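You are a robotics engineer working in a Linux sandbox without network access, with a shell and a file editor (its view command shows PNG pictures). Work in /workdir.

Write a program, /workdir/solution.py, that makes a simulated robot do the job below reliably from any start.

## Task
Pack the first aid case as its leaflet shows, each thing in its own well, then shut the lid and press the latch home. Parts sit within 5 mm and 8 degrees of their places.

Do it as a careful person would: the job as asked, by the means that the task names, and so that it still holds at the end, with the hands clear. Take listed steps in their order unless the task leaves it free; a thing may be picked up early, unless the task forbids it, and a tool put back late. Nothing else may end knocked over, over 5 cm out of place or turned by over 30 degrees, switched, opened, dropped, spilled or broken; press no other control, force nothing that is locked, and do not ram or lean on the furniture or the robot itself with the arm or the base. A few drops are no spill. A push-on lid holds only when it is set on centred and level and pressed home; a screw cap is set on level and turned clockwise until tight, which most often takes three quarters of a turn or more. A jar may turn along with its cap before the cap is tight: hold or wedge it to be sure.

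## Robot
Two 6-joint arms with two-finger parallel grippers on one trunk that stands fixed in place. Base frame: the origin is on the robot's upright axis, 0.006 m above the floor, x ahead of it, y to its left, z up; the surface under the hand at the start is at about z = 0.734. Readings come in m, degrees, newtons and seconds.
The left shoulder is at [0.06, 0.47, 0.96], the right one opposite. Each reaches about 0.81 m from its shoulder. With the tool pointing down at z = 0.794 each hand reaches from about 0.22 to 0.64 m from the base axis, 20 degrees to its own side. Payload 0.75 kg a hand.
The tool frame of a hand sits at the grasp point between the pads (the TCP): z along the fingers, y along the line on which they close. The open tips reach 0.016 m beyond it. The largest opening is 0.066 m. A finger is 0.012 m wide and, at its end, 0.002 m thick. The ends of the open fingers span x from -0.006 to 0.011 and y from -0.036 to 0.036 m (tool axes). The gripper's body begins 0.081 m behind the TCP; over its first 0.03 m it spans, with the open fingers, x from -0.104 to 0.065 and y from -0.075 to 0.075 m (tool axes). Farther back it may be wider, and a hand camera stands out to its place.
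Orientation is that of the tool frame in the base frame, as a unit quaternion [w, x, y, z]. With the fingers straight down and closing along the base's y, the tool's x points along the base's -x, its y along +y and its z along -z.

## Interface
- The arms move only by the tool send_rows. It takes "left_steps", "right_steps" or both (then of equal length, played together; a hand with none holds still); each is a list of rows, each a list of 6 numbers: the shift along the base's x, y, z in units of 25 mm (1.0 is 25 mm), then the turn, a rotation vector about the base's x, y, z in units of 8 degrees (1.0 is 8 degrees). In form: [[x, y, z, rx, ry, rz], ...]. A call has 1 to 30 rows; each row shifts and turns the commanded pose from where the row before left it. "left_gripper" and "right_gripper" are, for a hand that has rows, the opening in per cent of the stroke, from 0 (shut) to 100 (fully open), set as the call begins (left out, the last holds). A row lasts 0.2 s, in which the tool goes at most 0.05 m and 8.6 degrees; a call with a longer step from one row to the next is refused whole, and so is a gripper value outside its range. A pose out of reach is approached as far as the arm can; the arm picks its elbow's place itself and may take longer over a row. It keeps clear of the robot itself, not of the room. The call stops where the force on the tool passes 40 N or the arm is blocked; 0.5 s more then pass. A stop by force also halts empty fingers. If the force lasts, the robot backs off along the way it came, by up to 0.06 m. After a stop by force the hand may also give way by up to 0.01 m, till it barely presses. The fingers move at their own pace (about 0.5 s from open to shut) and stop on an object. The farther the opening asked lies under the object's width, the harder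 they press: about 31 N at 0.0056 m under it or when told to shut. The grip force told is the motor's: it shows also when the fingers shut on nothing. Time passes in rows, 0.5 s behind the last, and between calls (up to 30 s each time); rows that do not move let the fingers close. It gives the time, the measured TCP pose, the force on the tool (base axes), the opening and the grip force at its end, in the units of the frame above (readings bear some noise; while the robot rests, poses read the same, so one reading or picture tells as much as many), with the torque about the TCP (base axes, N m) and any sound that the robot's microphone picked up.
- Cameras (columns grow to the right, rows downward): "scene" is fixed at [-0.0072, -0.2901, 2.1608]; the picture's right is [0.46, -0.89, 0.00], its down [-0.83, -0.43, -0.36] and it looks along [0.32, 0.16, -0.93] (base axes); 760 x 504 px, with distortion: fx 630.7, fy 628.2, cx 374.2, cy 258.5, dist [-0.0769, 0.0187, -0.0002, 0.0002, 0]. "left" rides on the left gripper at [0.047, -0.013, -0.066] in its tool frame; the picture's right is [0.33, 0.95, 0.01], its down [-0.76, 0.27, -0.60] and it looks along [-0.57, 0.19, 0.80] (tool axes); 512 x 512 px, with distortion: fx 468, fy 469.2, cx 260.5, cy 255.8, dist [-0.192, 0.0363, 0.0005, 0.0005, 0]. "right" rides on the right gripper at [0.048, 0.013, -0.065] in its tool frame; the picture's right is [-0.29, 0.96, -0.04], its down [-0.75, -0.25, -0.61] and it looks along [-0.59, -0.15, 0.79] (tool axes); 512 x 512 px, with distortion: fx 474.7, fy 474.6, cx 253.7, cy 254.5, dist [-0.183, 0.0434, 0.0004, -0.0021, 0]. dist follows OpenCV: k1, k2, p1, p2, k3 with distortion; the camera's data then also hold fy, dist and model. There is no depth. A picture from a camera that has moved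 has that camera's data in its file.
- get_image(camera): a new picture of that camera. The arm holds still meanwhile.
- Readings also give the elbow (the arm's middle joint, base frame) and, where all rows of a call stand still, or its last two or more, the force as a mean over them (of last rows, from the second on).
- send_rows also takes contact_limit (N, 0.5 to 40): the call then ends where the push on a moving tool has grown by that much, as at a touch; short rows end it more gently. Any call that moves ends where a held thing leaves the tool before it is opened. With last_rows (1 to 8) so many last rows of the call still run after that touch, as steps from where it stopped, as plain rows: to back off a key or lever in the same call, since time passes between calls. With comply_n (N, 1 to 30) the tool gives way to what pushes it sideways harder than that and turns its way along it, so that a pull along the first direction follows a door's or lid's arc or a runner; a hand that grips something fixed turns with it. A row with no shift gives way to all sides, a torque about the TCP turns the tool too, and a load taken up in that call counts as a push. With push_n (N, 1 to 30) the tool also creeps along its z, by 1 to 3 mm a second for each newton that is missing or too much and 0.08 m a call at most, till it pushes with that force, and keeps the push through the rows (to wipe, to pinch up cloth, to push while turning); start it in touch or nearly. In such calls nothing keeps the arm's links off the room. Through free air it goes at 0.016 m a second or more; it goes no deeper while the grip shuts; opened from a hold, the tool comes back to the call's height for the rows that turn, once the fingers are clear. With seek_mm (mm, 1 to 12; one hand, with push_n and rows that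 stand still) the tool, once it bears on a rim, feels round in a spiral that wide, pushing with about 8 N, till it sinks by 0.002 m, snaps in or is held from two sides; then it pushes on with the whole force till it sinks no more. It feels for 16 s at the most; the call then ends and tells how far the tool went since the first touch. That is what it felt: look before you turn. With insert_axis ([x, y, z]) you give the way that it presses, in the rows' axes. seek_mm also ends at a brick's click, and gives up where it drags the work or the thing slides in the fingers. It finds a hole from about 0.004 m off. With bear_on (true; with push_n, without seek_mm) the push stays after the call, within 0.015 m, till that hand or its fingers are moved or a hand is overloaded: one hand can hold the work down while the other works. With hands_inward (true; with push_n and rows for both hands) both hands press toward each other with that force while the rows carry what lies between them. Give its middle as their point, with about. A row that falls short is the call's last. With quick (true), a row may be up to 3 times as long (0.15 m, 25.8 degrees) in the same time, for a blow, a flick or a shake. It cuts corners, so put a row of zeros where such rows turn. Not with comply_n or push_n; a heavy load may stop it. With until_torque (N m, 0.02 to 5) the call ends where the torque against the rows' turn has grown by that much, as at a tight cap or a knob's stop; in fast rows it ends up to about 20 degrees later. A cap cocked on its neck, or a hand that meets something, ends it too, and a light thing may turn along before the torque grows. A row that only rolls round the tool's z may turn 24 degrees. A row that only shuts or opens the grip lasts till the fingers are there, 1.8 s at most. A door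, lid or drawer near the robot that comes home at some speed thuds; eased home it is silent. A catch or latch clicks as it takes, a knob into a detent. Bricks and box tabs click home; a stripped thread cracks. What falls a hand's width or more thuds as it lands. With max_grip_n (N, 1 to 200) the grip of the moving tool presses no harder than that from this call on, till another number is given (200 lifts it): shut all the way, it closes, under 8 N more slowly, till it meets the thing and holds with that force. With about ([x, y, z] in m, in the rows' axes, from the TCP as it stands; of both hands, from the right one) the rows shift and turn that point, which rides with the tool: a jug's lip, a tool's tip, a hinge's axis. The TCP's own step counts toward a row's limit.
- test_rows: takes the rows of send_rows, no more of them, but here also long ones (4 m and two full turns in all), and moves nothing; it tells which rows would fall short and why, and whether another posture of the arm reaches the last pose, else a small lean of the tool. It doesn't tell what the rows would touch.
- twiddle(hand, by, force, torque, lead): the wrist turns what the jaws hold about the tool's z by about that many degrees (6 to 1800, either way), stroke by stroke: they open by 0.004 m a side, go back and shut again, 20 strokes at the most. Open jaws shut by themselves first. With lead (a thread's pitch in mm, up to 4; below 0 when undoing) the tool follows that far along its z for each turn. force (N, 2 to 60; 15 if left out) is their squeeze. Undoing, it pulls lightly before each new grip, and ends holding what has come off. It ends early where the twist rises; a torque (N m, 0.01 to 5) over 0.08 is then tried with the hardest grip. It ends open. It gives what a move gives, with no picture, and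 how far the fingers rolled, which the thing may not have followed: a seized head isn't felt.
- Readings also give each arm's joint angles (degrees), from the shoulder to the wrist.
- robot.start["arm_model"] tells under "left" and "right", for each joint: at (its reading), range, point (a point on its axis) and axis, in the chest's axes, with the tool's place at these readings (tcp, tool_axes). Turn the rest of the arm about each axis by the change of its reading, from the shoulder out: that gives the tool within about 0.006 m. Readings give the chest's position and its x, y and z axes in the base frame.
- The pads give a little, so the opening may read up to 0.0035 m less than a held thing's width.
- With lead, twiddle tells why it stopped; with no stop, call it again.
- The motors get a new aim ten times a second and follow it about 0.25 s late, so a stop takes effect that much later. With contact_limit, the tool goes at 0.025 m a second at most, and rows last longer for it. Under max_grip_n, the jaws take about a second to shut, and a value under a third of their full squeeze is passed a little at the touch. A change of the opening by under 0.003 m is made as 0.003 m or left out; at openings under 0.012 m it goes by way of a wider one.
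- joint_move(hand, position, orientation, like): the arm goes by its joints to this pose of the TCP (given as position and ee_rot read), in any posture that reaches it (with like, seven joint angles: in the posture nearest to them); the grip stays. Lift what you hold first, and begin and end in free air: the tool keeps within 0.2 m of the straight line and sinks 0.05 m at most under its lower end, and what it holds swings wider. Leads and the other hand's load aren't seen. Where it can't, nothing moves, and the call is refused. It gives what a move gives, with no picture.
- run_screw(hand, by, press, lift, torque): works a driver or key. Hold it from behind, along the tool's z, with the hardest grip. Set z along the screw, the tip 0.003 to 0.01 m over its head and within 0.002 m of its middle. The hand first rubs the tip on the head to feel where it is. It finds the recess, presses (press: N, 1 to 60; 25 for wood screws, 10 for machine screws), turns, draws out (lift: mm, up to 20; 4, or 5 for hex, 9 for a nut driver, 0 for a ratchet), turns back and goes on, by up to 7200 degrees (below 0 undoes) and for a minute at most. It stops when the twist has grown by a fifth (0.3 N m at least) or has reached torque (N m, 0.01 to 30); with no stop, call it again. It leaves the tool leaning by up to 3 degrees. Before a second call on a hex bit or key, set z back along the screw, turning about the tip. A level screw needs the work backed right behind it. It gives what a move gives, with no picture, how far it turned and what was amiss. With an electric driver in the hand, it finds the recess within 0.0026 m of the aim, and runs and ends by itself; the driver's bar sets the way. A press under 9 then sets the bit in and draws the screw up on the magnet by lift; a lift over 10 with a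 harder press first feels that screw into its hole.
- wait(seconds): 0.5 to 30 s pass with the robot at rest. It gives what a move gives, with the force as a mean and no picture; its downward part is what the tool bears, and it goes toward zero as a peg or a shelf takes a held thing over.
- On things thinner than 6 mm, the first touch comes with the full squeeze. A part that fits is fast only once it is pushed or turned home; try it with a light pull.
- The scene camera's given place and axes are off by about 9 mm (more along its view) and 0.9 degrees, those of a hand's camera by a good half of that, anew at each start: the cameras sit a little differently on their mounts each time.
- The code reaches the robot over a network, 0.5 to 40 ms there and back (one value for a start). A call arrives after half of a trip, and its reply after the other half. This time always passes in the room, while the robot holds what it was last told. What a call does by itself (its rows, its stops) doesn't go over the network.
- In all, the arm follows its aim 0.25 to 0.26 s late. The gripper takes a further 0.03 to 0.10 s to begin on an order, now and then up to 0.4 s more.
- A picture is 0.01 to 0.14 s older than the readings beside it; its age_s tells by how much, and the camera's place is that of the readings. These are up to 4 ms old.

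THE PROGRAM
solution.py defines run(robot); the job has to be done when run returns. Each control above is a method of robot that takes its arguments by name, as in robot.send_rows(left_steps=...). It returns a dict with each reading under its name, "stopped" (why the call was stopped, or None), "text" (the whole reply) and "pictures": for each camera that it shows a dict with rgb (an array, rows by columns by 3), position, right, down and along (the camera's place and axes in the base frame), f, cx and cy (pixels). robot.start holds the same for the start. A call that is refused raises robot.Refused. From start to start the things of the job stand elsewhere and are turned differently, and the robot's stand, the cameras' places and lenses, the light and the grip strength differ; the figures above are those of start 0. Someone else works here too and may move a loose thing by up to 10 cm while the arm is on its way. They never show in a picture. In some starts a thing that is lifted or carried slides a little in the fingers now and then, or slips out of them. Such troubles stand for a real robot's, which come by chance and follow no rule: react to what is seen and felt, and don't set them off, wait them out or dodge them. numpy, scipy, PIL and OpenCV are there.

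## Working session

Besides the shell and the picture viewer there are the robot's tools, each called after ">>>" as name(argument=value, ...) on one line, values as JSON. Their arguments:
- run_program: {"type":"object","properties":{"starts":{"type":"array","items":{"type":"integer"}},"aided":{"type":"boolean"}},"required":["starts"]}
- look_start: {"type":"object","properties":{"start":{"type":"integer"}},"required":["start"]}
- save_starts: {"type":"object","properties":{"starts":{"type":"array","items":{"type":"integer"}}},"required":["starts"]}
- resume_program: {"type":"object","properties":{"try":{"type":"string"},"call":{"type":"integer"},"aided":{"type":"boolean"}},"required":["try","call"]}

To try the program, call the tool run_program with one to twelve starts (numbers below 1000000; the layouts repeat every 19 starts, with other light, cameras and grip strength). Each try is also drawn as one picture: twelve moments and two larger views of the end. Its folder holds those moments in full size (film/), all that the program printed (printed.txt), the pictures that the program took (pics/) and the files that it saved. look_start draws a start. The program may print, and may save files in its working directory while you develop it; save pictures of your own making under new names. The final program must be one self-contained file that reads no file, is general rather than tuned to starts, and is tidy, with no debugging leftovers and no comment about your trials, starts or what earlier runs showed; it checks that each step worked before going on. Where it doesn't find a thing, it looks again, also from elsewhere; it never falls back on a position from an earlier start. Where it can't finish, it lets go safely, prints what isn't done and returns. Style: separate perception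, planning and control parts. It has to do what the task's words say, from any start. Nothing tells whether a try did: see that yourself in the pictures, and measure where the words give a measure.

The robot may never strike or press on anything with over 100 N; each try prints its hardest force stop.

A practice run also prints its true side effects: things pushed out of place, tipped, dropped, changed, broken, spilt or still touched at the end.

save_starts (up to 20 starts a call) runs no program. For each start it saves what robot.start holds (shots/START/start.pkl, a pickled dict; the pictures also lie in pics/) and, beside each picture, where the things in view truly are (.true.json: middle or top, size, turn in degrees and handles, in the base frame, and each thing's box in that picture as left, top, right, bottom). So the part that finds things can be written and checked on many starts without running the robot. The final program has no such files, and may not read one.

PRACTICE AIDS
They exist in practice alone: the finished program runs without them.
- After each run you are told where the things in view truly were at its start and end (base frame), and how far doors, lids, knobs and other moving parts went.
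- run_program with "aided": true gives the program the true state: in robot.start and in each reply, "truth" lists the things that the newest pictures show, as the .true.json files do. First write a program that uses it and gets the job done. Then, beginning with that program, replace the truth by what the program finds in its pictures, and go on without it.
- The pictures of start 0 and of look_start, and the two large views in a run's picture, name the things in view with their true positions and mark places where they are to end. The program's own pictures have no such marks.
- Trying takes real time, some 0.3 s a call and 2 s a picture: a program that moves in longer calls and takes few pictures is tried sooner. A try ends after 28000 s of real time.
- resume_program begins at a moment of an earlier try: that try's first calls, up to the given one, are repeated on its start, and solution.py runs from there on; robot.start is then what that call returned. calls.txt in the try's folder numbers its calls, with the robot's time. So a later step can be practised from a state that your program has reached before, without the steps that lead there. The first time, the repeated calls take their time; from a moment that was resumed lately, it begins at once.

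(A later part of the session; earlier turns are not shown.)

```bash
cd /workdir && cat src/00_geometry.py src/10_shape.py src/15_robot.py src/20_things.py
```

```text
"""Packs the first aid case as its leaflet shows, shuts the lid and presses the latch home.

The file has five parts: geometry, models of the robot and the things, perception, planning and
control. Lengths are in metres and angles in radians, except in the models' tables (millimetres).
"""
import itertools
from contextlib import contextmanager
from dataclasses import dataclass, field

import cv2
import numpy as np
from scipy.sparse.csgraph import dijkstra
from scipy.spatial.transform import Rotation

# ==================================================================================================
# Geometry
# ==================================================================================================

MM = 0.001
DEG = np.pi / 180
X, Y, Z = np.eye(3)


def unit(v):
    return v / np.maximum(np.linalg.norm(v, axis=-1, keepdims=True), 1e-12)


def wrap(angle, period=2 * np.pi):
    return (angle + period / 2) % period - period / 2


def shift(x=0.0, y=0.0, z=0.0):
    """Translation as 4 x 4 matrices; like all helpers here it works on batches too."""
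    v = np.stack(np.broadcast_arrays(x, y, z), -1)
    pose = np.zeros(v.shape[:-1] + (4, 4)) + np.eye(4)
    pose[..., :3, 3] = v
    return pose


def turn(axis, angle):
    """Rotation about coordinate axis number `axis`."""
    i, j = (axis + 1) % 3, (axis + 2) % 3
    pose = np.zeros(np.shape(angle) + (4, 4)) + np.eye(4)
    pose[..., i, i] = pose[..., j, j] = np.cos(angle)
    pose[..., j, i] = np.sin(angle)
    pose[..., i, j] = -pose[..., j, i]
    return pose


def inverse(pose):
    result = np.zeros_like(pose) + np.eye(4)
    result[..., :3, :3] = np.swapaxes(pose[..., :3, :3], -1, -2)
    result[..., :3, 3:] = -result[..., :3, :3] @ pose[..., :3, 3:]
    return result


def to_pose(step):
    """Pose from six numbers: a translation and a rotation vector."""
    step = np.asarray(step, float)
    pose = shift(*np.moveaxis(step[..., :3], -1, 0))
    rotation = Rotation.from_rotvec(step[..., 3:].reshape(-1, 3).copy()).as_matrix()
    pose[..., :3, :3] = rotation.reshape(step.shape[:-1] + (3, 3))
    return pose


def to_step(pose):
    vector = Rotation.from_matrix(pose[..., :3, :3].reshape(-1, 3, 3).copy()).as_rotvec()
    return np.concatenate([pose[..., :3, 3], vector.reshape(pose.shape[:-2] + (3,))], -1)


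def carry(pose, points):
    """Points (n, 3) taken through one pose or a batch of poses."""
    return points @ np.swapaxes(pose[..., :3, :3], -1, -2) + pose[..., None, :3, 3]


def scaled(pose, factor):
    result = pose.copy()
    result[..., :3, 3] *= np.asarray(factor)[..., None]
    return result


def heading(vector):
    return np.arctan2(vector[..., 1], vector[..., 0])


# ==================================================================================================
# Models
# ==================================================================================================

WALL = 2.45
TABLE, WHITE, GREY, LILAC = (159, 176, 159), (240, 240, 240), (205, 205, 205), (218, 216, 230)
BEIGE, YELLOW, PURPLE, BLUE = (220, 194, 150), (222, 195, 50), (134, 91, 175), (112, 164, 205)
BROWN, RED, GREEN, PAPER = (165, 100, 40), (215, 70, 55), (45, 150, 85), (232, 226, 212)
BLACK = (40, 40, 40)


class Shape:
    """A coloured solid made of upright boxes and of profiles turned about upright axes.

    Boxes, bands and edges serve the cameras; the coarser blocks serve to keep clear of it.
    """

    def __init__(self, spacing=3.0):
        self.spacing = spacing
        self.boxes = np.zeros((0, 9))  # low corner, high corner, colour
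        self.bands = np.zeros((0, 9))  # axis x, y, then r0, z0, r1, z1, colour
        self.edges = np.zeros((0, 6))  # point, tangent
        self.blocks = np.zeros((0, 8))  # middle, half size, radius of the corners, wall if hollow

    def block(self, xs, ys, zs, wall=0.0, radius=0.0):
        extent = np.array([xs, ys, zs], float)
        row = np.r_[extent.mean(1), np.ptp(extent, axis=1) / 2, radius, wall] * MM
        self.blocks = np.vstack([self.blocks, row])
        return self

    def post(self, x, y, r, zs, wall=0.0):
        return self.block((x - r, x + r), (y - r, y + r), zs, wall, r)

    def line(self, a, b):
        a, b = np.array(a, float), np.array(b, float)
        count = int(np.linalg.norm(b - a) / self.spacing)
        points = a + (b - a) * (np.arange(count)[:, None] + 0.5) / max(count, 1)
        self.edges = np.vstack([self.edges, np.c_[points * MM, np.tile(unit(b - a), (count, 1))]])

    def outline(self, xs, ys, z, cut=0.0):
        for k in (0, 1):
            self.line((xs[0] + cut, ys[k], z), (xs[1] - cut, ys[k], z))
            self.line((xs[k], ys[0] + cut, z), (xs[k], ys[1] - cut, z))

    def circle(self, x, y, r, z):
        a = np.linspace(0, 2 * np.pi, int(2 * np.pi * r / self.spacing), endpoint=False)
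        points = np.c_[x + r * np.cos(a), y + r * np.sin(a), z + 0 * a] * MM
        self.edges = np.vstack([self.edges, np.c_[points, -np.sin(a), np.cos(a), 0 * a]])

    def faces(self, xs, ys, zs, colour):
        self.boxes = np.vstack([self.boxes, np.r_[np.array([xs, ys, zs]).T.ravel() * MM, colour]])

    def frame(self, xs, ys, zs):
        for z in zs:
            self.outline(xs, ys, z)
        for x, y in itertools.product(xs, ys):
            self.line((x, y, zs[0]), (x, y, zs[1]))

    def box(self, xs, ys, zs, colour):
        self.faces(xs, ys, zs, colour)
        self.frame(xs, ys, zs)
        return self.block(xs, ys, zs)

    def walls(self, xs, ys, zs, wall, colour):
        self.faces((xs[0], xs[0] + wall), ys, zs, colour)
        self.faces((xs[1] - wall, xs[1]), ys, zs, colour)
        self.faces(xs, (ys[0], ys[0] + wall), zs, colour)
        self.faces(xs, (ys[1] - wall, ys[1]), zs, colour)
        return self.block(xs, ys, zs, wall)

    def tub(self, x, y, height, floor, colour):
        """An open box with thin walls; its corners are rounded, so only its rim gives edges."""
        self.faces((-x, x), (-y, y), (0, floor), colour)
        self.outline((-x, x), (-y, y), height, 8)
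        self.outline((WALL - x, x - WALL), (WALL - y, y - WALL), height, 6)
        return self.walls((-x, x), (-y, y), (0, height), WALL, colour).block((-x, x), (-y, y), (0, floor))

    def lathe(self, profile, x=0.0, y=0.0):
        """Profile rows: radius, height, colour of the band that ends there, is it a sharp edge."""
        for (r0, z0, *_), (r1, z1, colour, _) in zip(profile, profile[1:]):
            band = np.r_[np.array([x, y, r0, z0, r1, z1]) * MM, colour]
            self.bands = np.vstack([self.bands, band])
        for r, z, _, sharp in profile:
            if sharp:
                self.circle(x, y, r, z)
        return self

    def finish(self):
        x, y, r0, z0, r1, z1 = self.bands[:, :6].T
        r = np.maximum(r0, r1)
        corners = np.vstack([self.boxes[:, :3], self.boxes[:, 3:6], np.c_[x - r, y - r, z0],
                             np.c_[x + r, y + r, z1]])
        self.middle, self.half = (corners.max(0) + corners.min(0)) / 2, np.ptp(corners, axis=0) / 2
        self.reach = np.linalg.norm(self.half)
        outlines = [self.edges_from(9 * turn(2, a)[:3, 0])[len(self.edges):] for a in np.arange(4) * np.pi / 4]
        self.skin = np.random.default_rng(0).permutation(np.vstack([self.edges] + outlines)[:, :3])
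        return self

    def edges_from(self, eye):
        """The sharp edges and the outlines of the round parts, as seen from `eye`."""
        found = [self.edges]
        for x, y, r0, z0, r1, z1 in self.bands[:, :6]:
            count = int(round(np.hypot(r1 - r0, z1 - z0) / (self.spacing * MM)))
            if z1 - z0 < MM or count == 0:
                continue
            slope = (r1 - r0) / (z1 - z0)
            cosine = (r0 + slope * (eye[2] - z0)) / max(np.hypot(eye[0] - x, eye[1] - y), 1e-9)
            if abs(cosine) >= 1:
                continue
            for a in heading(eye - [x, y, 0]) + np.array([-1, 1]) * np.arccos(cosine):
                ends = np.array([[x + r * np.cos(a), y + r * np.sin(a), z]
                                 for r, z in ((r0, z0), (r1, z1))])
                points = ends[0] + (ends[1] - ends[0]) * (np.arange(count)[:, None] + 0.5) / count
                found.append(np.c_[points, np.tile(unit(ends[1] - ends[0]), (count, 1))])
        return np.vstack(found)

    def cast(self, eye, rays):
        """First hit of each ray: its parameter (inf for a miss), the normal and the colour."""
        depth, normal, colour = np.full(len(rays), np.inf), np.zeros_like(rays), np.zeros_like(rays)
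        for table, hits in ((self.boxes, self._cast_boxes), (self.bands, self._cast_bands)):
            if len(table) and len(rays):
                t, n, c = hits(eye, rays)
                first = t < depth
                depth[first], normal[first], colour[first] = t[first], n[first], c[first]
        return depth, normal, colour

    def _cast_boxes(self, eye, rays):
        slowness = 1 / np.where(np.abs(rays) < 1e-9, 1e-9, rays).T[:, :, None]
        low = (self.boxes[:, :3] - eye).T[:, None, :] * slowness
        high = (self.boxes[:, 3:6] - eye).T[:, None, :] * slowness
        entry = np.minimum(low, high)
        t = entry.max(0)
        t[(t > np.maximum(low, high).min(0)) | (t < 0)] = np.inf
        every, first = np.arange(len(rays)), t.argmin(1)
        normal = -np.sign(rays) * np.eye(3)[entry[:, every, first].argmax(0)]
        return t[every, first], normal, self.boxes[first, 6:]

    def _cast_bands(self, eye, rays):
        x, y, r0, z0, r1, z1 = self.bands[:, :6].T
        dx, dy, dz = rays.T[:, :, None]
        ex, ey, ez = eye[0] - x, eye[1] - y, eye[2] - z0
        rise, flare = z1 - z0, r1 - r0
        reach = r0 * rise + flare * ez
        a = rise ** 2 * (dx * dx + dy * dy) - (flare * dz) ** 2
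        b = rise ** 2 * (ex * dx + ey * dy) - reach * flare * dz
        c = rise ** 2 * (ex * ex + ey * ey) - reach ** 2
        a = np.where(np.abs(a) < 1e-18, 1e-18, a)
        square = np.where(rise == 0, 0, b * b - a * c)
        root = np.sqrt(np.maximum(square, 0))
        best = np.full(a.shape, np.inf)
        for t in ((-b - root) / a, (-b + root) / a):
            radius = np.sqrt((ex + t * dx) ** 2 + (ey + t * dy) ** 2)
            part = np.where(rise == 0, (radius - r0) / np.where(flare == 0, 1, flare),
                            (ez + t * dz) / np.where(rise == 0, 1, rise))
            best = np.where((square >= 0) & (t > 0) & (t < best) & (part >= 0) & (part <= 1), t, best)
        first = best.argmin(1)
        t = best[np.arange(len(rays)), first]
        hit = eye + np.minimum(t, 9)[:, None] * rays
        outward = unit(hit[:, :2] - self.bands[first, :2])
        return t, unit(np.c_[outward * rise[first, None], -flare[first]]), self.bands[first, 6:]


def block_distance(points, size):
    """Signed distance of points, taken from a block's middle, to the block of that size."""
    x, y, z = (np.abs(points[..., k]) - size[..., k] for k in range(3))
    radius, wall = size[..., 3], size[..., 4]

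    def corner(a, b):
        return np.sqrt(np.maximum(a, 0) ** 2 + np.maximum(b, 0) ** 2) + np.minimum(np.maximum(a, b), 0)

    flat = corner(x + radius, y + radius) - radius
    return corner(np.where(wall > 0, np.maximum(flat, -flat - wall), flat), z)


HANDS = ("left", "right")
SHOULDER = {"left": np.array([0.06, 0.47, 0.96]), "right": np.array([0.06, -0.47, 0.96])}
MIRROR = {"left": np.array([-1, 1, 1, -1, 1, -1]), "right": np.ones(6)}
ELBOW, FOREARM, WRIST = (0.05955, 0.0, 0.3), 0.3, 0.1998
LOWEST = np.array([-100, -70, 27, -160, 11, -171]) * DEG
HIGHEST = np.array([100, 69.3, 165, 160, 122, 171]) * DEG
AXES = (2, 1, 1, 2, 1, 2)
MASSES = ((1, 0.80, (0.012, 0, 0.207)), (2, 0.79, (0, 0, 0.106)), (3, 0.32, (0, 0, -0.049)),
          (4, 0.41, (0.01, 0, 0.047)), (5, 0.72, (-0.01, 0, -0.1)))  # link, kg, centre
STROKE = 0.066
PAD = np.array([2.5, 0, 6]) * MM  # the middle of the pads in the tool frame
DOWN = np.diag([-1.0, 1, -1, 1])
# Cross-sections of a finger: tool z, half its width, its inner and outer face from the pad.
FINGER = np.array([(-72, 20, 6, 28), (-52, 20, 6, 28), (-45, 29, 5, 28), (-35, 23, 4, 25),
                   (-20, 17, 3, 18), (0, 10, 1, 8), (16, 5, 0, 2)])
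PALM = (Shape().block((-21, 21), (-75, 75), (-97, -72)).block((-31, 31), (-75, 75), (-104, -90))
        .block((-32, 32), (-36, 36), (-215, -97)).block((-106, -25), (-22, 22), (-135, -96))
        .block((25, 66), (-28, 28), (-115, -88)))
LIMBS = {1: Shape().block((-45, 100), (-60, 60), (0, 345)), 2: Shape().block((-42, 42), (-48, 48), (-40, 330))}


def link_frames(hand, q):
    """The frames of the six links at joint angles q; the last one is the tool's."""
    before = (SHOULDER[hand], (0, 0, 0), ELBOW, (0, 0, FOREARM), (0, 0, 0), (0, 0, WRIST))
    frames = [np.eye(4)]
    for joint, (offset, axis) in enumerate(zip(before, AXES)):
        frames.append(frames[-1] @ shift(*offset) @ turn(axis, q[..., joint]))
    return np.stack(frames[1:], -3)


def tool_pose(hand, q):
    return link_frames(hand, q)[..., 5, :, :]


def solve_joints(hand, pose):
    """Joint angles, elbow up, for tool poses; out of reach the elbow comes out straight."""
    wrist = pose[..., :3, 3] - WRIST * pose[..., :3, 2] - SHOULDER[hand]
    upper, crank = np.linalg.norm(ELBOW), np.arctan2(ELBOW[0], ELBOW[2])
    span = np.linalg.norm(wrist, axis=-1)
    rise = np.arccos(np.clip((upper ** 2 + span ** 2 - FOREARM ** 2) / (2 * upper * span), -1, 1))
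    bend = np.arccos(np.clip((span ** 2 - upper ** 2 - FOREARM ** 2) / (2 * upper * FOREARM), -1, 1))
    waist, lean = heading(wrist), np.arccos(wrist[..., 2] / span) - rise
    rest = turn(1, -lean - bend) @ turn(2, -waist) @ pose
    return np.stack([waist, lean - crank, bend + crank, heading(rest[..., :3, 2]),
                     np.arccos(np.clip(rest[..., 2, 2], -1, 1)),
                     np.arctan2(rest[..., 2, 1], -rest[..., 2, 0])], -1)


def weight_torques(hand, q):
    frames, torques = link_frames(hand, q), np.zeros(q.shape)
    for link, mass, centre in MASSES:
        place = carry(frames[..., link, :, :], np.array([centre]))[..., 0, :]
        for joint in range(link + 1):
            moment = np.cross(place - frames[..., joint, :3, 3], -9.81 * mass * Z)
            torques[..., joint] += (moment * frames[..., joint, :3, AXES[joint]]).sum(-1)
    return torques


def finger_points(side, opening, heights):
    """Points (height, 5, 3) along the four long edges and the back of a finger."""
    half, inner, outer = (np.interp(heights, FINGER[:, 0], FINGER[:, k]) * MM for k in (1, 2, 3))
    rows = [np.c_[PAD[0] + k * half, side * (opening / 2 + face), np.asarray(heights) * MM]
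            for k, face in ((-1, inner), (1, inner), (-1, outer), (0, outer), (1, outer))]
    return np.stack(rows, 1)


def hand_shape(opening, scale):
    """The gripper as the cameras see it, in the units of things of that scale."""
    shape, heights = Shape(), np.r_[-72, -52:17:4]
    for side in (-1, 1):
        for section, below in zip(finger_points(side, opening, heights[1:]) / MM, heights):
            low, high = np.r_[section.min(0)[:2], below], section.max(0)
            shape.faces(*np.c_[low, high] / scale, BLACK)
    for block in PALM.blocks / MM / scale:
        shape.faces(*np.c_[block[:3] - block[3:6], block[:3] + block[3:6]], BLACK)
    return shape.finish()


def spheres_in(shape, radius):
    """Rows of centre and radius that fill the blocks of a shape."""
    rows = []
    for block in shape.blocks:
        inner = np.maximum(block[3:6] - 0.75 * radius, 0)
        grid = [middle + np.linspace(-half, half, int(np.ceil(half / (0.75 * radius))) + 1)
                for middle, half in zip(block[:3], inner)]
        rows += [(*centre, radius) for centre in itertools.product(*grid)]
    return np.array(rows)


@dataclass
class Grasps:
    """Tool poses in a thing's frame, with the width gripped and how poor a hold each gives."""
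    poses: np.ndarray
    widths: np.ndarray
    costs: np.ndarray

    @classmethod
    def around(cls, shape, contacts, tilts, backs=(0,)):
        """From contacts (frame with y across the jaws, width, cost), tilted about that y.

        With `backs` the contact comes that much nearer to the fingertips than the pads' middle.
        """
        rows = [(frame @ turn(1, tilt * DEG) @ DOWN @ shift(*-PAD - back * MM * Z), width * MM, cost + 0.08 * back)
                for frame, width, cost in contacts for tilt in tilts for back in backs]
        poses, widths, costs = (np.array(column) for column in zip(*rows))
        points = carry(inverse(poses), shape.edges[::3, :3])
        behind = points[..., 2] < np.where(points[..., 0] > 0.03, -0.05, -0.064)
        clear = ~np.any(behind & (points[..., 0] < 0.07) & (points[..., 0] > -0.03), 1)
        for number in np.flatnonzero(clear):
            tips = [finger_points(side, widths[number] + 8 * MM, np.arange(-24, 17, 4)) for side in (-1, 1)]
            tips = carry(poses[number], np.reshape(tips, (-1, 3)))
            clear[number] = block_distance(tips[:, None] - shape.blocks[:, :3], shape.blocks[:, 3:]).min() > 3 * MM
        return cls(poses[clear], widths[clear], costs[clear])


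@dataclass(eq=False)
class Kind:
    name: str
    shape: Shape
    rests: list = field(default_factory=lambda: [np.eye(4)])  # on a level top, the usual one first
    symmetry: np.ndarray = field(default_factory=lambda: np.eye(4)[None])
    grasps: Grasps = None
    squeeze: float = 20.0
    bites: tuple = (STROKE,)  # how far under its width the jaws close, step by step, till they press
    release: float = 5 * MM  # how far over its width they must open to let it go
    round: bool = False

    @property
    def proof(self):
        """The share of its edges that must show to tell it for sure; white things have nothing else."""
        return {TRAY: 0.55, WHITE_CARTON: 0.45, CASE: 0.5}.get(self, 0.28)


def carton(name, size, colour):
    x, y, z = np.array(size) / 2
    shape = Shape(2.0).box((-x, x), (-y, y), (-z, z), colour).finish()
    contacts = []
    for facing, width, length in ((turn(2, np.pi / 2), 2 * x, y), (np.eye(4), 2 * y, x)):
        for along in np.linspace(10 - length, length - 10, 1 + 2 * int(length / 18)) if width < 55 else ():
            for depth, cost in ((2, 1.0), (7, 0.3), (14, 0.0)):
                contacts.append((facing @ shift(along * MM, 0, (z - depth) * MM), width,
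                                 cost + (along / 40) ** 2 + (width > 48)))
    rests = [shift(z=z * MM), shift(z=x * MM) @ turn(1, np.pi / 2), shift(z=y * MM) @ turn(0, np.pi / 2)]
    return Kind(name, shape, rests, turn(2, np.array([0, np.pi])),
                Grasps.around(shape, contacts, np.arange(-70, 71, 5)), squeeze=8.0)


def cylinder(name, profile, posts, holds, backs=(0,), lies=False, either_end=False, facets=10, **traits):
    """A round thing; `posts` enclose it, `holds` are heights to grip at, with width and cost.

    It may be put down rolled by a multiple of `facets` degrees.
    """
    shape = Shape(2.0).lathe(profile)
    for radius, heights in posts:
        shape.post(0, 0, radius, heights)
    shape.finish()
    rests = [shift(z=shape.half[2]), shift(z=(posts[0][0] - 1.2 * lies) * MM) @ turn(1, np.pi / 2)]
    symmetry = turn(2, np.arange(0, 360, facets) * DEG)
    if either_end:
        symmetry = np.concatenate([symmetry, DOWN @ symmetry])
    contacts = [(shift(z=height * MM) @ turn(2, roll * DEG), width, cost)
                for height, width, cost in holds for roll in range(0, facets, 10)]
    return Kind(name, shape, rests[::-1] if lies else rests, symmetry,
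                Grasps.around(shape, contacts, np.arange(-112.5, 113, 7.5), backs), round=True, **traits)


def bottle(name, colour):
    profile = [(0, -58.6, colour, 0), (21.9, -58.6, colour, 1), (22, -29.9, colour, 0), (22.5, -29.9, GREY, 1),
               (22.5, 16, GREY, 1), (22, 16, colour, 0), (22, 20, colour, 0), (18.9, 33, colour, 0),
               (12.2, 40.5, colour, 0), (12, 42, colour, 0), (14.2, 42, WHITE, 1), (14.2, 57, WHITE, 0),
               (13.1, 58.8, WHITE, 1), (0, 58.8, WHITE, 0)]
    return cylinder(name, profile, [(22.2, (-58.6, 30)), (14.2, (30, 58.6))], [(50, 28.4, 0.0), (5, 44.4, 1.0)])


def bandage(name, radius, half, holds, backs, **traits):
    """A bandage keeps a dent, so the jaws close only a little way into it."""
    upper = [(radius + 0.8, 13.8, WHITE, 1), (radius, 13.8, BEIGE, 0), (radius, half - 2.1, BEIGE, 0),
             (radius - 2.1, half, BEIGE, 1), (0, half, BEIGE, 0)]
    profile = [(r, -z, BEIGE, sharp) for r, z, _, sharp in upper[::-1]] + upper
    return cylinder(name, profile, [(radius, (-half, half))], [(height, 2 * radius, cost) for height, cost in holds],
                    backs, lies=True, either_end=True, **traits)


def pot():
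    profile = [(0, -22.2, RED, 0), (20.5, -22.2, RED, 1), (20.5, -11.1, RED, 0), (21, -11.1, GREY, 1),
               (21, 8, GREY, 1), (21.1, 20.6, RED, 0), (19.9, 22.1, RED, 1), (0, 22.1, RED, 0)]
    return cylinder("red balm pot", profile, [(20.7, (-22.2, 22.2))], [(20, 41.4, 0.8), (15, 41.4, 0.0), (5, 41.4, 0.2)])


def reel():
    profile = [(9.3, -12.3, RED, 0), (10.0, -13.3, RED, 1), (19.2, -13.3, RED, 1), (19.2, -11.7, RED, 0), (19.2, 11.7, GREY, 0),
               (19.2, 13.3, RED, 1), (10.0, 13.3, RED, 1), (9.3, 12.3, RED, 0), (9.3, -12.3, GREY, 0)]
    return cylinder("plaster tape reel", profile, [(19.2, (-13.3, 13.3))], [(9, 38.4, 0.3), (4, 38.4, 0.0)], (0, 5), either_end=True)


def tray():
    shape = Shape().tub(59.6, 76.9, 27.6, 3, LILAC).box((19.1, 21.5), (-74.4, 74.4), (3, 27.6), LILAC)
    shape.box((-57.1, 19.1), (-1.2, 1.2), (3, 25.6), LILAC)
    peg = [(7.9, 3, LILAC, 1), (7.9, 17.2, LILAC, 1), (4.9, 21.1, LILAC, 1), (0, 21.1, LILAC, 0)]
    for side in (-1, 1):
        shape.box((21.5, 57.1), (35.1 * side - 1.2, 35.1 * side + 1.2), (3, 23.6), LILAC)
        shape.lathe(peg, -19.7, 37.6 * side).post(-19.7, 37.6 * side, 7.9, (3, 21.1))
    contacts = [(shift(x * MM, 0, 19 * MM), WALL, abs(x) / 15) for x in (0, -12, -24)]
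    contacts += [(shift(20.3 * MM, y * MM, 19 * MM) @ turn(2, np.pi / 2), WALL, 1.5) for y in (-18, 18)]
    contacts += [(frame @ turn(2, np.pi), width, cost) for frame, width, cost in contacts]
    return Kind("lift out tray", shape.finish(), squeeze=200.0,
                grasps=Grasps.around(shape, contacts, np.arange(-55, 56, 5)))


def case():
    shape = Shape().tub(133, 81.1, RIM, FLOOR, WHITE).box((-7.75, -5.1), (-78.7, 78.7), (FLOOR, 76.1), WHITE)
    for ys in ((-78.7, -73.9), (73.9, 78.7)):
        shape.faces((-130, -7.8), ys, (58.7, LEDGE), WHITE)
        shape.block((-130, -7.8), ys, (58.7, LEDGE)).outline((-130, -7.8), ys, LEDGE)
    wells = [(16.75, y, 20, 20, 47.7, BEIGE) for y in (-51.35, 0, 51.35)]
    wells += [(57.3, 0, 19.5, 41.7, 37.6, YELLOW), (-36.6, 32.6, 19.45, 30.3, 18.7, PURPLE),
              (-91.8, 0, 27.35, 58.9, 18.7, GREY)]
    for x, y, a, b, top, colour in wells:
        shape.walls((x - a, x + a), (y - b, y + b), (FLOOR, top), 3.2, colour)
        shape.frame((x - a, x + a), (y - b, y + b), (FLOOR, top))
        for z in (FLOOR, top - 1.6):
            shape.outline((x - a + 3.2, x + a - 3.2), (y - b + 3.2, y + b - 3.2), z)
    rings = [(103.75, 39.5, 26.3, 42.7, BLUE), (103.75, -39.5, 26.3, 42.7, BROWN), (-36.6, -34.6, 25, 18.7, RED)]
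    for x, y, r, top, colour in rings:
        profile = [(r, FLOOR, colour, 1), (r, top, colour, 1), (r - 1.5, top, colour, 0),
                   (r - 2.9, top - 2, colour, 1), (r - 2.9, FLOOR, colour, 1)]
        shape.lathe(profile, x, y).post(x, y, r, (FLOOR, top), 2.9)
    contacts = [(shift(-6.4 * MM, y * MM, 66 * MM) @ turn(2, np.pi / 2), abs(y) / 50) for y in (-40, 0, 40)]
    contacts += [(shift(x * MM, -79.9 * MM, 85 * MM), 1 + abs(x) / 80) for x in (-80, -40, 20, 60)]
    contacts += [(shift(x * MM, y * MM, 82 * MM) @ turn(2, np.pi / 2), 2.0) for x in (-131.8, 131.8) for y in (-40, 0)]
    contacts = [(frame @ turn(2, flip), WALL, cost) for frame, cost in contacts for flip in (0, np.pi)]
    return Kind("first aid case", shape.finish(), [shift(z=2.5 * MM)], squeeze=200.0,
                grasps=Grasps.around(shape, contacts, np.arange(-60, 61, 10)))


FLOOR, LEDGE, RIM = 4.0, 61.6, 93.05
HINGE, LATCH_PIVOT = shift(0, 83.6 * MM, 95.5 * MM), shift(0, -169.3 * MM, 10.8 * MM)
LID = Shape().box((-133, 133), (-165, -2.5), (-2.5, 41), WHITE).block((-56, 56), (-92, -35), (41, 56)).finish()
LATCH = Shape().box((-36, 36), (-5.8, -2.5), (-38, 3), GREEN).finish()
CASE_BULK = Shape().box((-133, 133), (-88, 88), (-2, RIM), WHITE).finish()
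CASE, TRAY, POT, REEL = case(), tray(), pot(), reel()
WHITE_CARTON = carton("white dressing carton", (45.4, 108.5, 35.5), WHITE)
PURPLE_CARTON = carton("purple lozenge carton", (29.6, 51.3, 49.3), PURPLE)
YELLOW_CARTON = carton("yellow plaster carton", (29.6, 73.9, 76.9), YELLOW)
SALINE, ANTISEPTIC = bottle("small saline bottle", (150, 190, 225)), bottle("small antiseptic bottle", BROWN)
LONG_BANDAGE = bandage("long crepe bandage", 14.9, 49.3, [(39, 0.4), (32, 0.1), (22, 0.0)], (0, 4),
                       bites=(4.5 * MM, 8 * MM), release=2 * MM)
SHORT_BANDAGE = bandage("short crepe bandage", 13.9, 29.6, [(0, 0.0)], (3, 6), facets=180,
                        bites=(6.5 * MM, 10 * MM), release=-2 * MM)


@dataclass(eq=False)
class Seat:
    """Where a thing belongs in its holder, and the ways in which it may be let go there."""
    kind: Kind
    holder: Kind
    foot: tuple  # the middle of its underside
    depth: float  # how far its well or peg guides it
    leans: tuple = ()  # degrees that it may still lean when let go
    gaps: tuple = (0,)  # how far above the bottom it may be let go
    fall: float = 0.1  # the cost of each mm of that
    rest: int = 0
    facing: float = 0.0
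    play: tuple = (1, 1, 0.7, 1, 1, 2)  # mm and degrees

    @property
    def pose(self):
        return shift(*np.array(self.foot) * MM) @ turn(2, self.facing) @ self.kind.rests[self.rest]

    def takes(self, pose, ideal):
        """Whether a thing at this pose can only be in the seat."""
        miss = (pose - ideal)[:3, 3] / MM
        return (np.hypot(*miss[:2]) < 2 + 2.5 * self.play[0] and abs(miss[2]) < 2.5 + 0.15 * self.depth
                and twist(self.kind, pose, ideal) < (3 + 2 * max(self.play[3:])) * DEG)

    def releases(self):
        """Poses in the holder and their costs."""
        tips = [(0, 0)] + list(itertools.product(self.leans, np.arange(0, 360, 45 if self.kind.round else 90)))
        foot, rows = shift(*np.array(self.foot) * MM), []
        for (lean, towards), gap in itertools.product(tips, self.gaps):
            tip = turn(2, towards * DEG) @ turn(1, lean * DEG) @ turn(2, -towards * DEG)
            pose = foot @ tip @ inverse(foot) @ self.pose
            sunk = [carry(p, self.kind.shape.edges[:, :3])[:, 2].min() for p in (self.pose, pose)]
            rows.append((shift(z=gap * MM + sunk[0] - sunk[1]) @ pose, 0.2 * lean + self.fall * (gap - self.gaps[0])))
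        return (np.array(column) for column in zip(*rows))


# The leaflet's steps in their order; within a step the order is free.
STEPS = (
    [Seat(WHITE_CARTON, CASE, (-91.8, 0, FLOOR), 14.7, (4, 8, 12), (0, 8, 17, 26, 35)),
     Seat(PURPLE_CARTON, CASE, (-36.6, 32.6, FLOOR), 14.7, (4, 8), (0, 8, 17, 26)),
     Seat(POT, CASE, (-36.6, -34.6, FLOOR), 14.7, (4, 8), (0, 8, 17, 26))],
    [Seat(YELLOW_CARTON, CASE, (57.3, 0, FLOOR), 33.6, (3,), (2, 10, 18))],
    [Seat(LONG_BANDAGE, CASE, (16.75, y, FLOOR), 43.7, (), (2, 12, 24), rest=1, play=(2.2, 2.2, 1, 3, 3, 2))
     for y in (51.35, 0, -51.35)],
    [Seat(SALINE, CASE, (103.75, 39.5, FLOOR), 38.7, (), (1, 10)),
     Seat(ANTISEPTIC, CASE, (103.75, -39.5, FLOOR), 38.7, (), (1, 10))],
    [Seat(TRAY, CASE, (-69.2, 0, LEDGE), RIM - LEDGE)],
    [Seat(SHORT_BANDAGE, TRAY, (39.3, 0, 3), 24.6, (), (9, 12, 15, 19), fall=0.45, facing=np.pi / 2,
          play=(3, 3, 1, 1, 1, 4)),
     *(Seat(REEL, TRAY, (-19.7, y, 3), 18.1, (), (1, 6, 12)) for y in (37.6, -37.6))],
)
TRAY_SEAT = STEPS[4][0]
SEATS = [seat for step in STEPS for seat in step]
DESK = np.array([0.35, 0.6])  # half the table's top


def lid_pose(angle):
    return HINGE @ turn(0, -np.asarray(angle))


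def latch_pose(lid, latch):
    return lid_pose(lid) @ LATCH_PIVOT @ turn(0, -np.asarray(latch))


def leaflet_shape(width):
    """The leaflet's board; it leans back from its lower edge, which lies along y."""
    return Shape(8.0).box((0, 0.75 * width / MM), (-width / 2 / MM, width / 2 / MM), (-4, 0), PAPER).finish()


LEAFLET_LEAN = turn(1, -62 * DEG)
```

```bash
cd /workdir && cat src/30_edges.py src/35_world.py
```

```text
# ==================================================================================================
# Perception
# ==================================================================================================


def chroma(rgb):
    """Red and blue against green, as logarithms: nearly the same in light and shade."""
    log = np.log(np.asarray(rgb, np.float32) + 15)
    return np.stack([log[..., 0] - log[..., 1], log[..., 2] - log[..., 1]], -1)


def tint_distance(seen, wanted):
    """How far a chroma lies from the wanted one, which shade and glare may have paled."""
    part = np.clip((seen * wanted).sum(-1) / ((wanted ** 2).sum(-1) + 1e-6), 0.5, 1.25)
    return np.linalg.norm(seen - part[..., None] * wanted, axis=-1)


class Picture:
    """A camera picture freed of its distortion."""

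    def __init__(self, data):
        height, width = data["rgb"].shape[:2]
        margin = 24
        self.size = np.array([width, height]) + 2 * margin
        self.focal = float(data["f"])
        self.centre = np.array([data["cx"], data["cy"]]) + margin
        lens = np.array([[data["f"], 0, data["cx"]], [0, data.get("fy", data["f"]), data["cy"]], [0, 0, 1]])
        ideal = np.array([[self.focal, 0, self.centre[0]], [0, self.focal, self.centre[1]], [0, 0, 1]])
        u, v = cv2.initUndistortRectifyMap(lens, np.array(data.get("dist", np.zeros(5)), float), None,
                                           ideal, tuple(self.size), cv2.CV_32FC1)
        self.raw = cv2.remap(np.ascontiguousarray(data["rgb"]), u, v, cv2.INTER_CUBIC,
                             borderMode=cv2.BORDER_REPLICATE)
        self.valid = (u > 1) & (u < width - 2) & (v > 1) & (v < height - 2)
        self.gain = np.ones(3, np.float32)
        self._smooth = None

    @property
    def rgb(self):
        if self._smooth is None:
            self._smooth = cv2.GaussianBlur(self.raw.astype(np.float32), (0, 0), 0.6)
        return self._smooth

    def project(self, points):
        return points[..., :2] / np.maximum(points[..., 2:], 1e-4) * self.focal + self.centre

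    def rays(self, pixels):
        flat = (pixels - self.centre) / self.focal
        return np.concatenate([flat, np.ones_like(flat[..., :1])], -1)

    def shows(self, pixels):
        index = np.clip(np.round(pixels), 0, self.size - 1).astype(int)
        inside = np.all((pixels > 0) & (pixels < self.size - 1), -1)
        return inside & self.valid[index[..., 1], index[..., 0]]

    def fingers(self, mount, opening, margin):
        """Where the fingers come in the picture, widened by `margin` pixels."""
        mask = np.zeros(self.valid.shape, np.uint8)
        for side in (-1, 1):
            points = carry(inverse(mount), finger_points(side, opening, np.arange(16, -60, -4)).reshape(-1, 3))
            outline = cv2.convexHull(self.project(points[points[:, 2] > 0.012]).astype(np.int32))
            cv2.fillConvexPoly(mask, outline, 1)
            cv2.polylines(mask, [outline], True, 1, 2 * margin)
        return mask > 0

    def hide_fingers(self, mount, opening):
        dark = (self.rgb.max(-1) < 62) & (np.ptp(self.rgb, axis=-1) < 14) & self.fingers(mount, opening, 30)
        dark = cv2.morphologyEx(dark.astype(np.uint8), cv2.MORPH_OPEN, np.ones((5, 5)))
        self.valid &= cv2.dilate(dark, np.ones((9, 9))) == 0

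    def colours(self, pixels):
        return self.gain * cv2.remap(self.rgb, pixels.astype(np.float32), None, cv2.INTER_LINEAR,
                                     borderMode=cv2.BORDER_REPLICATE)


def trace(solids, rays, up):
    """Depth, shaded colour and owner of what each ray meets among (shape, pose in the camera)."""
    depth, owner = np.full(len(rays), np.inf), np.full(len(rays), -1)
    colour = np.tile(np.array(TABLE, float), (len(rays), 1))
    directions = unit(rays)
    for number, (shape, pose) in enumerate(solids):
        middle = pose[:3, :3] @ shape.middle + pose[:3, 3]
        near = np.flatnonzero(middle @ middle - (directions @ middle) ** 2 < shape.reach ** 2)
        t, normal, paint = shape.cast(inverse(pose)[:3, 3], rays[near] @ pose[:3, :3])
        first = t < depth[near]
        light = 0.45 + 0.55 * np.clip(normal[first] @ (up @ pose[:3, :3]), 0, 1)
        depth[near[first]], owner[near[first]] = t[first], number
        colour[near[first]] = paint[first] * light[:, None]
    return depth, colour, owner


class EdgeMatch:
    """The visible edges of one shape, each with the picture's edges that it might belong to.

    A step is a small motion of the shape in its own frame; `spread` is a square root of the
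    covariance that is believed for it.
    """

    CANDIDATES = 8

    def __init__(self, picture, shape, pose, others, up, spread, most):
        edges = shape.edges_from(inverse(pose)[:3, 3])
        points = carry(pose, edges[:, :3])
        keep = np.flatnonzero((points[:, 2] > 0.015) & picture.shows(picture.project(points)))
        keep = thin_out(keep, 3 * most)
        solids = [(shape, pose)] + others
        depth = trace(solids, points[keep] / points[keep, 2:], up)[0]
        keep = thin_out(keep[depth > points[keep, 2] - 1.5 * MM], most)
        self.count = len(keep)
        if self.count < 8:
            return
        local, points, tangent = edges[keep, :3], points[keep], edges[keep, 3:] @ pose[:3, :3].T
        self.index, self.pixels = keep, picture.project(points)
        along = unit(picture.project(points + 1e-4 * tangent) - self.pixels)
        self.normals = np.c_[-along[:, 1], along[:, 0]]
        self.zoom = picture.focal / points[:, 2]
        slope = np.c_[self.normals, -(self.normals * points[:, :2]).sum(1) / points[:, 2]]
        slope = self.zoom[:, None] * slope @ pose[:3, :3]
        self.jacobian = np.c_[slope, np.cross(local, slope)]
        self.doubt = np.sqrt(np.mean(np.sum((self.jacobian @ spread) ** 2, 1)))
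        self.range = int(np.clip(3.5 * self.doubt + 5, 7, 110))
        sides = [trace(solids, picture.rays(self.pixels + k * 1.2 * self.normals), up) for k in (-1, 1)]
        self._search(picture, along, sides)

    def _search(self, picture, along, sides):
        offsets = np.arange(-self.range - 2, self.range + 3)
        track = self.pixels[:, None] + offsets[:, None] * self.normals[:, None]
        strips = [picture.colours(track + k * 2.0 * along[:, None]) for k in (-1, 0, 1)]
        strip = sum(strips) / 3
        across = np.linalg.norm(strip[:, 2:] - strip[:, :-2], axis=-1)
        lengthwise = np.linalg.norm(strips[2] - strips[0], axis=-1)[:, 2:-2] / 2
        before, peak, after = across[:, :-2], across[:, 1:-1], across[:, 2:]
        seen = strip[:, :-4], strip[:, 4:]
        contrast = peak / (3 + 0.02 * (seen[0] + seen[1]).mean(-1))
        quality = (peak > before) * (peak >= after) * picture.shows(track[:, 2:-2])
        quality = quality * contrast ** 2 / (contrast ** 2 + 1) * peak ** 2 / (peak ** 2 + 6 * lengthwise ** 2 + 1)
        for colour, (_, wanted, owner) in zip(seen, sides):
            tint = chroma(wanted)[:, None]
            miss = tint_distance(chroma(colour), tint) / (0.14 + 0.2 * np.linalg.norm(tint, axis=-1))
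            floor = np.where(owner == 0, 0.15, 0.6)[:, None]
            quality = quality * (floor + (1 - floor) * np.exp(-0.5 * miss ** 2))
        step = np.log((sides[1][1] + 15) / (sides[0][1] + 15))
        agreement = (unit(np.log((seen[1] + 15) / (seen[0] + 15))) * unit(step)[:, None]).sum(-1)
        trust = np.clip(np.linalg.norm(step, axis=-1), 0, np.where((sides[0][2] == 0) & (sides[1][2] == 0), 0.9, 0.6))
        quality = quality * (1 - trust[:, None] * np.clip(0.8 - agreement, 0, 1))
        place = offsets[2:-2] + np.clip(0.5 * (after - before) / (2 * peak - before - after + 1e-6), -0.5, 0.5)
        best = np.argsort(-quality, 1)[:, :self.CANDIDATES]
        self.place, self.quality = np.take_along_axis(place, best, 1), np.take_along_axis(quality, best, 1)

    def _support(self, moved, width):
        return self.quality * np.exp(-0.5 * ((self.place - moved[..., None]) / width) ** 2)

    def explore(self, mean, spread, random):
        """The step that fits best, by a random search that narrows down from the belief."""
        effect, start = self.jacobian @ spread, self.jacobian @ mean
        grid = np.arange(-self.range - 3, self.range + 3.01, 0.5)
        rows = np.arange(self.count) * len(grid)
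        guesses = random.normal(size=(2500 if self.doubt > 6 else 600, 6)) * 1.2
        width, jitter = max(1.2, 0.22 * self.doubt), 0.35
        inner = np.linalg.cholesky(np.linalg.inv(effect.T @ effect / self.count / max(self.doubt / 2, 1) ** 2 + np.eye(6)))
        for _ in range(7):
            table = self._support(np.tile(grid[:, None], self.count), width).max(-1).T
            table[:, [0, -1]] = 0
            cell = np.clip(np.round((guesses @ effect.T + start - grid[0]) * 2), 0, len(grid) - 1)
            score = table.ravel()[cell.astype(int) + rows].mean(1) - 0.002 * (guesses ** 2).sum(1)
            elite = guesses[np.argsort(-score)[:25]]
            guesses = np.vstack([elite, np.repeat(elite, 16, 0) + jitter * random.normal(size=(400, 6)) @ inner.T])
            width, jitter = max(1.2, 0.68 * width), 0.72 * jitter
        return mean + spread @ elite[0]

    def refine(self, step, mean, spread):
        """Least squares from `step` on; leaves the measurement in `normal`, `pull` and `score`."""
        noise = np.hypot(0.6, 0.2 * MM * self.zoom)
        for widen in (3.0, 3.0, 2.2, 2.2, 1.6, 1.6, 1.6):
            support = self._support(self.jacobian @ step, widen * noise[:, None])
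            self.target = self.place[np.arange(self.count), support.argmax(1)]
            self.weight = support.max(1)
            weighted = self.jacobian.T * self.weight / noise ** 2 * min(1.0, 70 / self.count)
            self.normal, self.pull = weighted @ self.jacobian, weighted @ self.target
            step = mean + spread @ np.linalg.solve(spread.T @ self.normal @ spread + np.eye(6),
                                                   spread.T @ (self.pull - self.normal @ mean))
        self.score = self.weight.mean()
        return step


def thin_out(items, most):
    return items[np.linspace(0, len(items) - 1, most).astype(int)] if len(items) > most else items


def fit_pose(picture, shape, believed, spread, others, up):
    """Fits a shape to a picture; gives None where too little of it is in view."""
    random, pose = np.random.default_rng(0), believed
    for stage in range(4):
        mean = to_step(inverse(pose) @ believed)
        narrow = (1.0, 0.25, 0.0, 0.0)[stage]
        match = EdgeMatch(picture, shape, pose, others, up, spread * narrow, 250 if narrow else 600)
        if match.count < 8:
            return None
        step = np.zeros(6)
        if match.doubt > 1.0:
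            step = match.explore(mean * (stage == 0), spread * narrow, random)
        step = match.refine(step, mean, spread)
        if stage < 3:
            pose = pose @ to_pose(step)
    match.about, match.pose = pose, pose @ to_pose(step)
    match.surprise = np.linalg.norm(np.linalg.solve(spread, step - mean))
    return match


@dataclass(eq=False)
class Thing:
    kind: Kind
    slot: slice  # its six numbers in the world's state
    holder: object = None  # None on the table, else a hand or another thing
    anchor: np.ndarray = None  # pose in the holder, before the state's correction
    seat: Seat = None  # set once it is packed
    astray: bool = False  # it has to be looked for


@dataclass
class Stance:
    """What an arm reads: joint angles, the way each joint last moved, the gripper's opening."""
    q: np.ndarray
    sense: np.ndarray
    opening: float


@dataclass
class View:
    hand: str
    picture: Picture
    stances: dict
    classes: np.ndarray = None

    def cells(self, points):
        """Column and row in `classes` of points in the camera's frame."""
        cells = np.clip(self.picture.project(points) / 2 + 0.5, 0, self.picture.size // 2 - 1).astype(int)
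        return cells[..., 0], cells[..., 1]


ARM_DOUBT = np.r_[np.array([1.5, 0.8, 0.8, 3.2, 1.5, 3.2]) * DEG,  # zero error of each joint
                  np.array([0.05, 0.05, 0.07, 0.15, 0.08, 0.15]) * DEG,  # its play
                  np.array([0.05, 0.05, 0.07, 0.12, 0.12, 0.15]) * DEG,  # its error of the moment
                  [4 * MM] * 3, [0.4 * DEG] * 3]  # the camera on its mount
ZERO, PLAY, DRIFT, MOUNT = ({hand: slice(24 * h + 6 * k, 24 * h + 6 * k + 6) for h, hand in enumerate(HANDS)}
                            for k in range(4))
HEIGHT, SCALE = 48, 49


def doubt(x, y, z, about_x, about_y, about_z):
    return np.array([x * MM, y * MM, z * MM, about_x * DEG, about_y * DEG, about_z * DEG])


def read_tool(reply, hand):
    pose = shift(*reply[f"{hand}_position"])
    pose[:3, :3] = Rotation.from_quat(np.roll(reply[f"{hand}_ee_rot"], -1)).as_matrix()
    return pose


def read_camera(picture):
    pose = shift(*picture["position"])
    pose[:3, :3] = Rotation.from_matrix(np.array([picture[k] for k in ("right", "down", "along")]).T).as_matrix()
    return pose


def read_joints(reply, hand):
    """From the tool's pose, which is read more finely than the angles are."""
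    return solve_joints(hand, read_tool(reply, hand))


class World:
    """A Kalman filter over the errors of arms and cameras, the table and the poses of all things."""

    def __init__(self, start):
        self.mounts = {hand: inverse(read_tool(start, hand)) @ read_camera(start["pictures"][hand]) for hand in HANDS}
        self.stances = {hand: Stance(read_joints(start, hand), np.zeros(6), start[f"{hand}_width"]) for hand in HANDS}
        self.lenses = {hand: Picture(start["pictures"][hand]) for hand in HANDS}
        for hand, lens in self.lenses.items():
            border = cv2.erode(lens.valid.astype(np.uint8), np.ones((41, 41)), borderValue=0)
            lens.valid = (border > 0) & ~lens.fingers(self.mounts[hand], STROKE, 20)
        self.state = np.r_[np.zeros(48), 0.738, 0.98]
        self.covariance = np.diag(np.r_[ARM_DOUBT, ARM_DOUBT, 0.012, 0.04] ** 2)
        self.things = []
        self.lid, self.latch = 110 * DEG, 70 * DEG
        self.desk = shift(0.57, 0.02) @ turn(2, 4 * DEG)  # the middle of the table, at first with its walls as near as may be
        self.leaflet = None  # shape and pose
        self.unknown = 0.3  # how tall the things on the table may be that are not found yet

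    @property
    def table(self):
        return self.state[HEIGHT]

    @property
    def scale(self):
        return self.state[SCALE]

    def all(self, kind):
        return [thing for thing in self.things if thing.kind is kind]

    def first(self, kind):
        return next(iter(self.all(kind)), None)

    def zero(self, hand):
        return self.state[ZERO[hand]]

    def joints(self, hand, state=None, stances=None):
        state, stance = self.state if state is None else state, (stances or self.stances)[hand]
        return stance.q + state[..., ZERO[hand]] - stance.sense * state[..., PLAY[hand]] + state[..., DRIFT[hand]]

    def tool(self, hand, state=None, stances=None):
        return tool_pose(hand, self.joints(hand, state, stances))

    def mount(self, hand, state=None):
        return self.mounts[hand] @ to_pose((self.state if state is None else state)[..., MOUNT[hand]])

    def camera(self, view, state=None):
        return self.tool(view.hand, state, view.stances) @ self.mount(view.hand, state)

    def pose(self, thing, state=None, stances=None):
        state = self.state if state is None else state
        frame, stretch = self._holder_frame(thing.holder, state, stances)
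        place = shift(*np.moveaxis(thing.anchor[:3, 3] * stretch, -1, 0))
        return frame @ place @ to_pose(state[..., thing.slot]) @ scaled(thing.anchor, 0)

    def _holder_frame(self, holder, state, stances):
        """The holder's pose, and how an offset from it grows with the size of the things."""
        growth = state[..., SCALE, None] - 1
        if holder is None:
            return shift(z=state[..., HEIGHT]), 1 + growth * Z
        if holder in HANDS:
            return self.tool(holder, state, stances), 1 + 0 * growth
        return self.pose(holder, state, stances), 1 + growth

    def within(self, kind, pose):
        """A pose in the model of the case or the tray, taken to the base frame."""
        return self.pose(self.first(kind)) @ scaled(pose, self.scale)

    def holder_pose(self, seat):
        """The pose of the seat's holder, once that is packed itself."""
        if seat.holder is TRAY and not self.filled(TRAY_SEAT):
            return self.within(CASE, TRAY_SEAT.pose)
        return self.pose(self.first(seat.holder))

    def seat_pose(self, seat):
        return self.holder_pose(seat) @ scaled(seat.pose, self.scale)

    def filled(self, seat):
        return any(thing.seat is seat for thing in self.things)

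    def contents(self, holder):
        direct = [thing for thing in self.things if thing.holder is holder]
        return direct + [inner for thing in direct for inner in self.contents(thing)]

    def load(self, hand):
        return next((thing for thing in self.things if thing.holder == hand), None)

    def in_hand(self, thing):
        return inverse(self.tool(thing.holder)) @ self.pose(thing)

    def points(self, thing, pose=None, most=150):
        return carry(self.pose(thing) if pose is None else pose, thin_out(thing.kind.shape.skin, most) * self.scale)

    def covers(self):
        """Shape and pose of the lid and of the latch."""
        if not self.first(CASE):
            return []
        return [(LID, self.within(CASE, lid_pose(self.lid))), (LATCH, self.within(CASE, latch_pose(self.lid, self.latch)))]

    def solids(self, camera, without=(), stances=None):
        """All that can hide a thing from a camera, as shapes with poses in it, in model units."""
        stances = stances or self.stances
        placed = [(thing.kind.shape, self.pose(thing, None, stances)) for thing in self.things if thing not in without]
        placed += [(hand_shape(stances[hand].opening, self.scale), self.tool(hand, None, stances)) for hand in HANDS]
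        return [(shape, scaled(inverse(camera) @ pose, 1 / self.scale)) for shape, pose in placed + self.covers()[1:]]

    def add(self, kind, pose, spread, holder=None):
        count = len(self.state)
        thing = Thing(kind, slice(count, count + 6))
        self.state, self.covariance = np.pad(self.state, (0, 6)), np.pad(self.covariance, (0, 6))
        self.things.append(thing)
        self.put(thing, pose, spread, holder)
        return thing

    @contextmanager
    def supposing(self):
        """Whatever is added, moved or learnt inside this block is forgotten after it."""
        before = self.state.copy(), self.covariance.copy(), list(self.things)
        fields = [dict(vars(thing)) for thing in self.things]
        yield
        self.state, self.covariance, self.things = before
        for thing, values in zip(self.things, fields):
            vars(thing).update(values)

    def uncertainty(self, quantity):
        """The covariance of something that depends on the state."""
        values = quantity(self.state + 1e-5 * np.eye(len(self.state) + 1)[:, 1:])
        slope = (values[1:] - values[0]) / 1e-5
        return slope.T @ self.covariance @ slope

    def missing(self):
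        kinds = [CASE] + [seat.kind for seat in SEATS]
        for thing in self.things:
            kinds.remove(thing.kind)
        return kinds

    def put(self, thing, pose, spread, holder=None):
        """Believe afresh that the thing is at this pose; `spread` is along the holder's axes."""
        frame, stretch = self._holder_frame(holder, self.state, None)
        thing.holder, thing.anchor = holder, inverse(frame) @ pose
        thing.anchor[:3, 3] /= stretch
        self._fade(thing.slot, 0.0, np.zeros(6))
        self.loosen(thing, spread)

    def loosen(self, thing, spread):
        """Allow that the thing has moved; one that is held turns about the pads."""
        root = np.diag(spread)
        if thing.holder in HANDS:
            root[:3, 3:] = np.cross(root[3:, 3:], thing.anchor[:3, 3] - PAD).T
        self.covariance[thing.slot, thing.slot] += root @ root.T

    def _fade(self, slot, kept, spread):
        self.state[slot] *= kept
        self.covariance[slot] *= kept
        self.covariance[:, slot] *= kept
        self.covariance[slot, slot] += np.diag((1 - kept ** 2) * spread ** 2)

    def move(self, hand, q, opening):
        """Take in new readings of an arm."""
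        before = self.stances[hand]
        change = q - before.q
        self.stances = {**self.stances, hand: Stance(q, np.clip(before.sense + change / (0.2 * DEG), -1, 1), opening)}
        self.forget_drift(hand, np.exp(-np.linalg.norm(change) / (25 * DEG)))

    def forget_drift(self, hand, kept=0.0):
        self._fade(DRIFT[hand], kept, ARM_DOUBT[12:18])

    def seen_from(self, view, thing, state=None):
        """The thing's pose in the camera, in the units of its model."""
        state = self.state if state is None else state
        return scaled(inverse(self.camera(view, state)) @ self.pose(thing, state, view.stances), 1 / state[..., SCALE])

    def _linearise(self, view, thing, about, state):
        nudged = state + 1e-5 * np.eye(len(state) + 1)[:, 1:]
        steps = to_step(inverse(about) @ self.seen_from(view, thing, nudged))
        return steps[0], (steps[1:] - steps[0]).T / 1e-5

    def match(self, view, thing):
        """Fit the thing's model to the picture, within what is believed of its pose."""
        believed = self.seen_from(view, thing)
        slope = self._linearise(view, thing, believed, self.state)[1]
        spread = np.linalg.cholesky(slope @ self.covariance @ slope.T + np.diag(MODEL_DOUBT ** 2))
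        camera = self.camera(view)
        return fit_pose(view.picture, thing.kind.shape, believed, spread, self.solids(camera, [thing], view.stances), camera[2, :3])

    def absorb(self, view, thing, match):
        """Correct the state by a match."""
        damping = np.linalg.inv(np.eye(6) + match.normal * MODEL_DOUBT ** 2)
        normal, pull, state = damping @ match.normal, damping @ match.pull, self.state
        for _ in range(3):
            step, slope = self._linearise(view, thing, match.about, state)
            lever = self.covariance @ slope.T
            gain = lever @ np.linalg.inv(np.eye(6) + normal @ slope @ lever)
            state = self.state + gain @ (pull - normal @ (step + slope @ (self.state - state)))
        shrink = gain @ normal @ lever.T
        self.state, self.covariance = state, self.covariance - (shrink + shrink.T) / 2


MODEL_DOUBT = doubt(0.25, 0.25, 0.25, 0.08, 0.08, 0.08)
```

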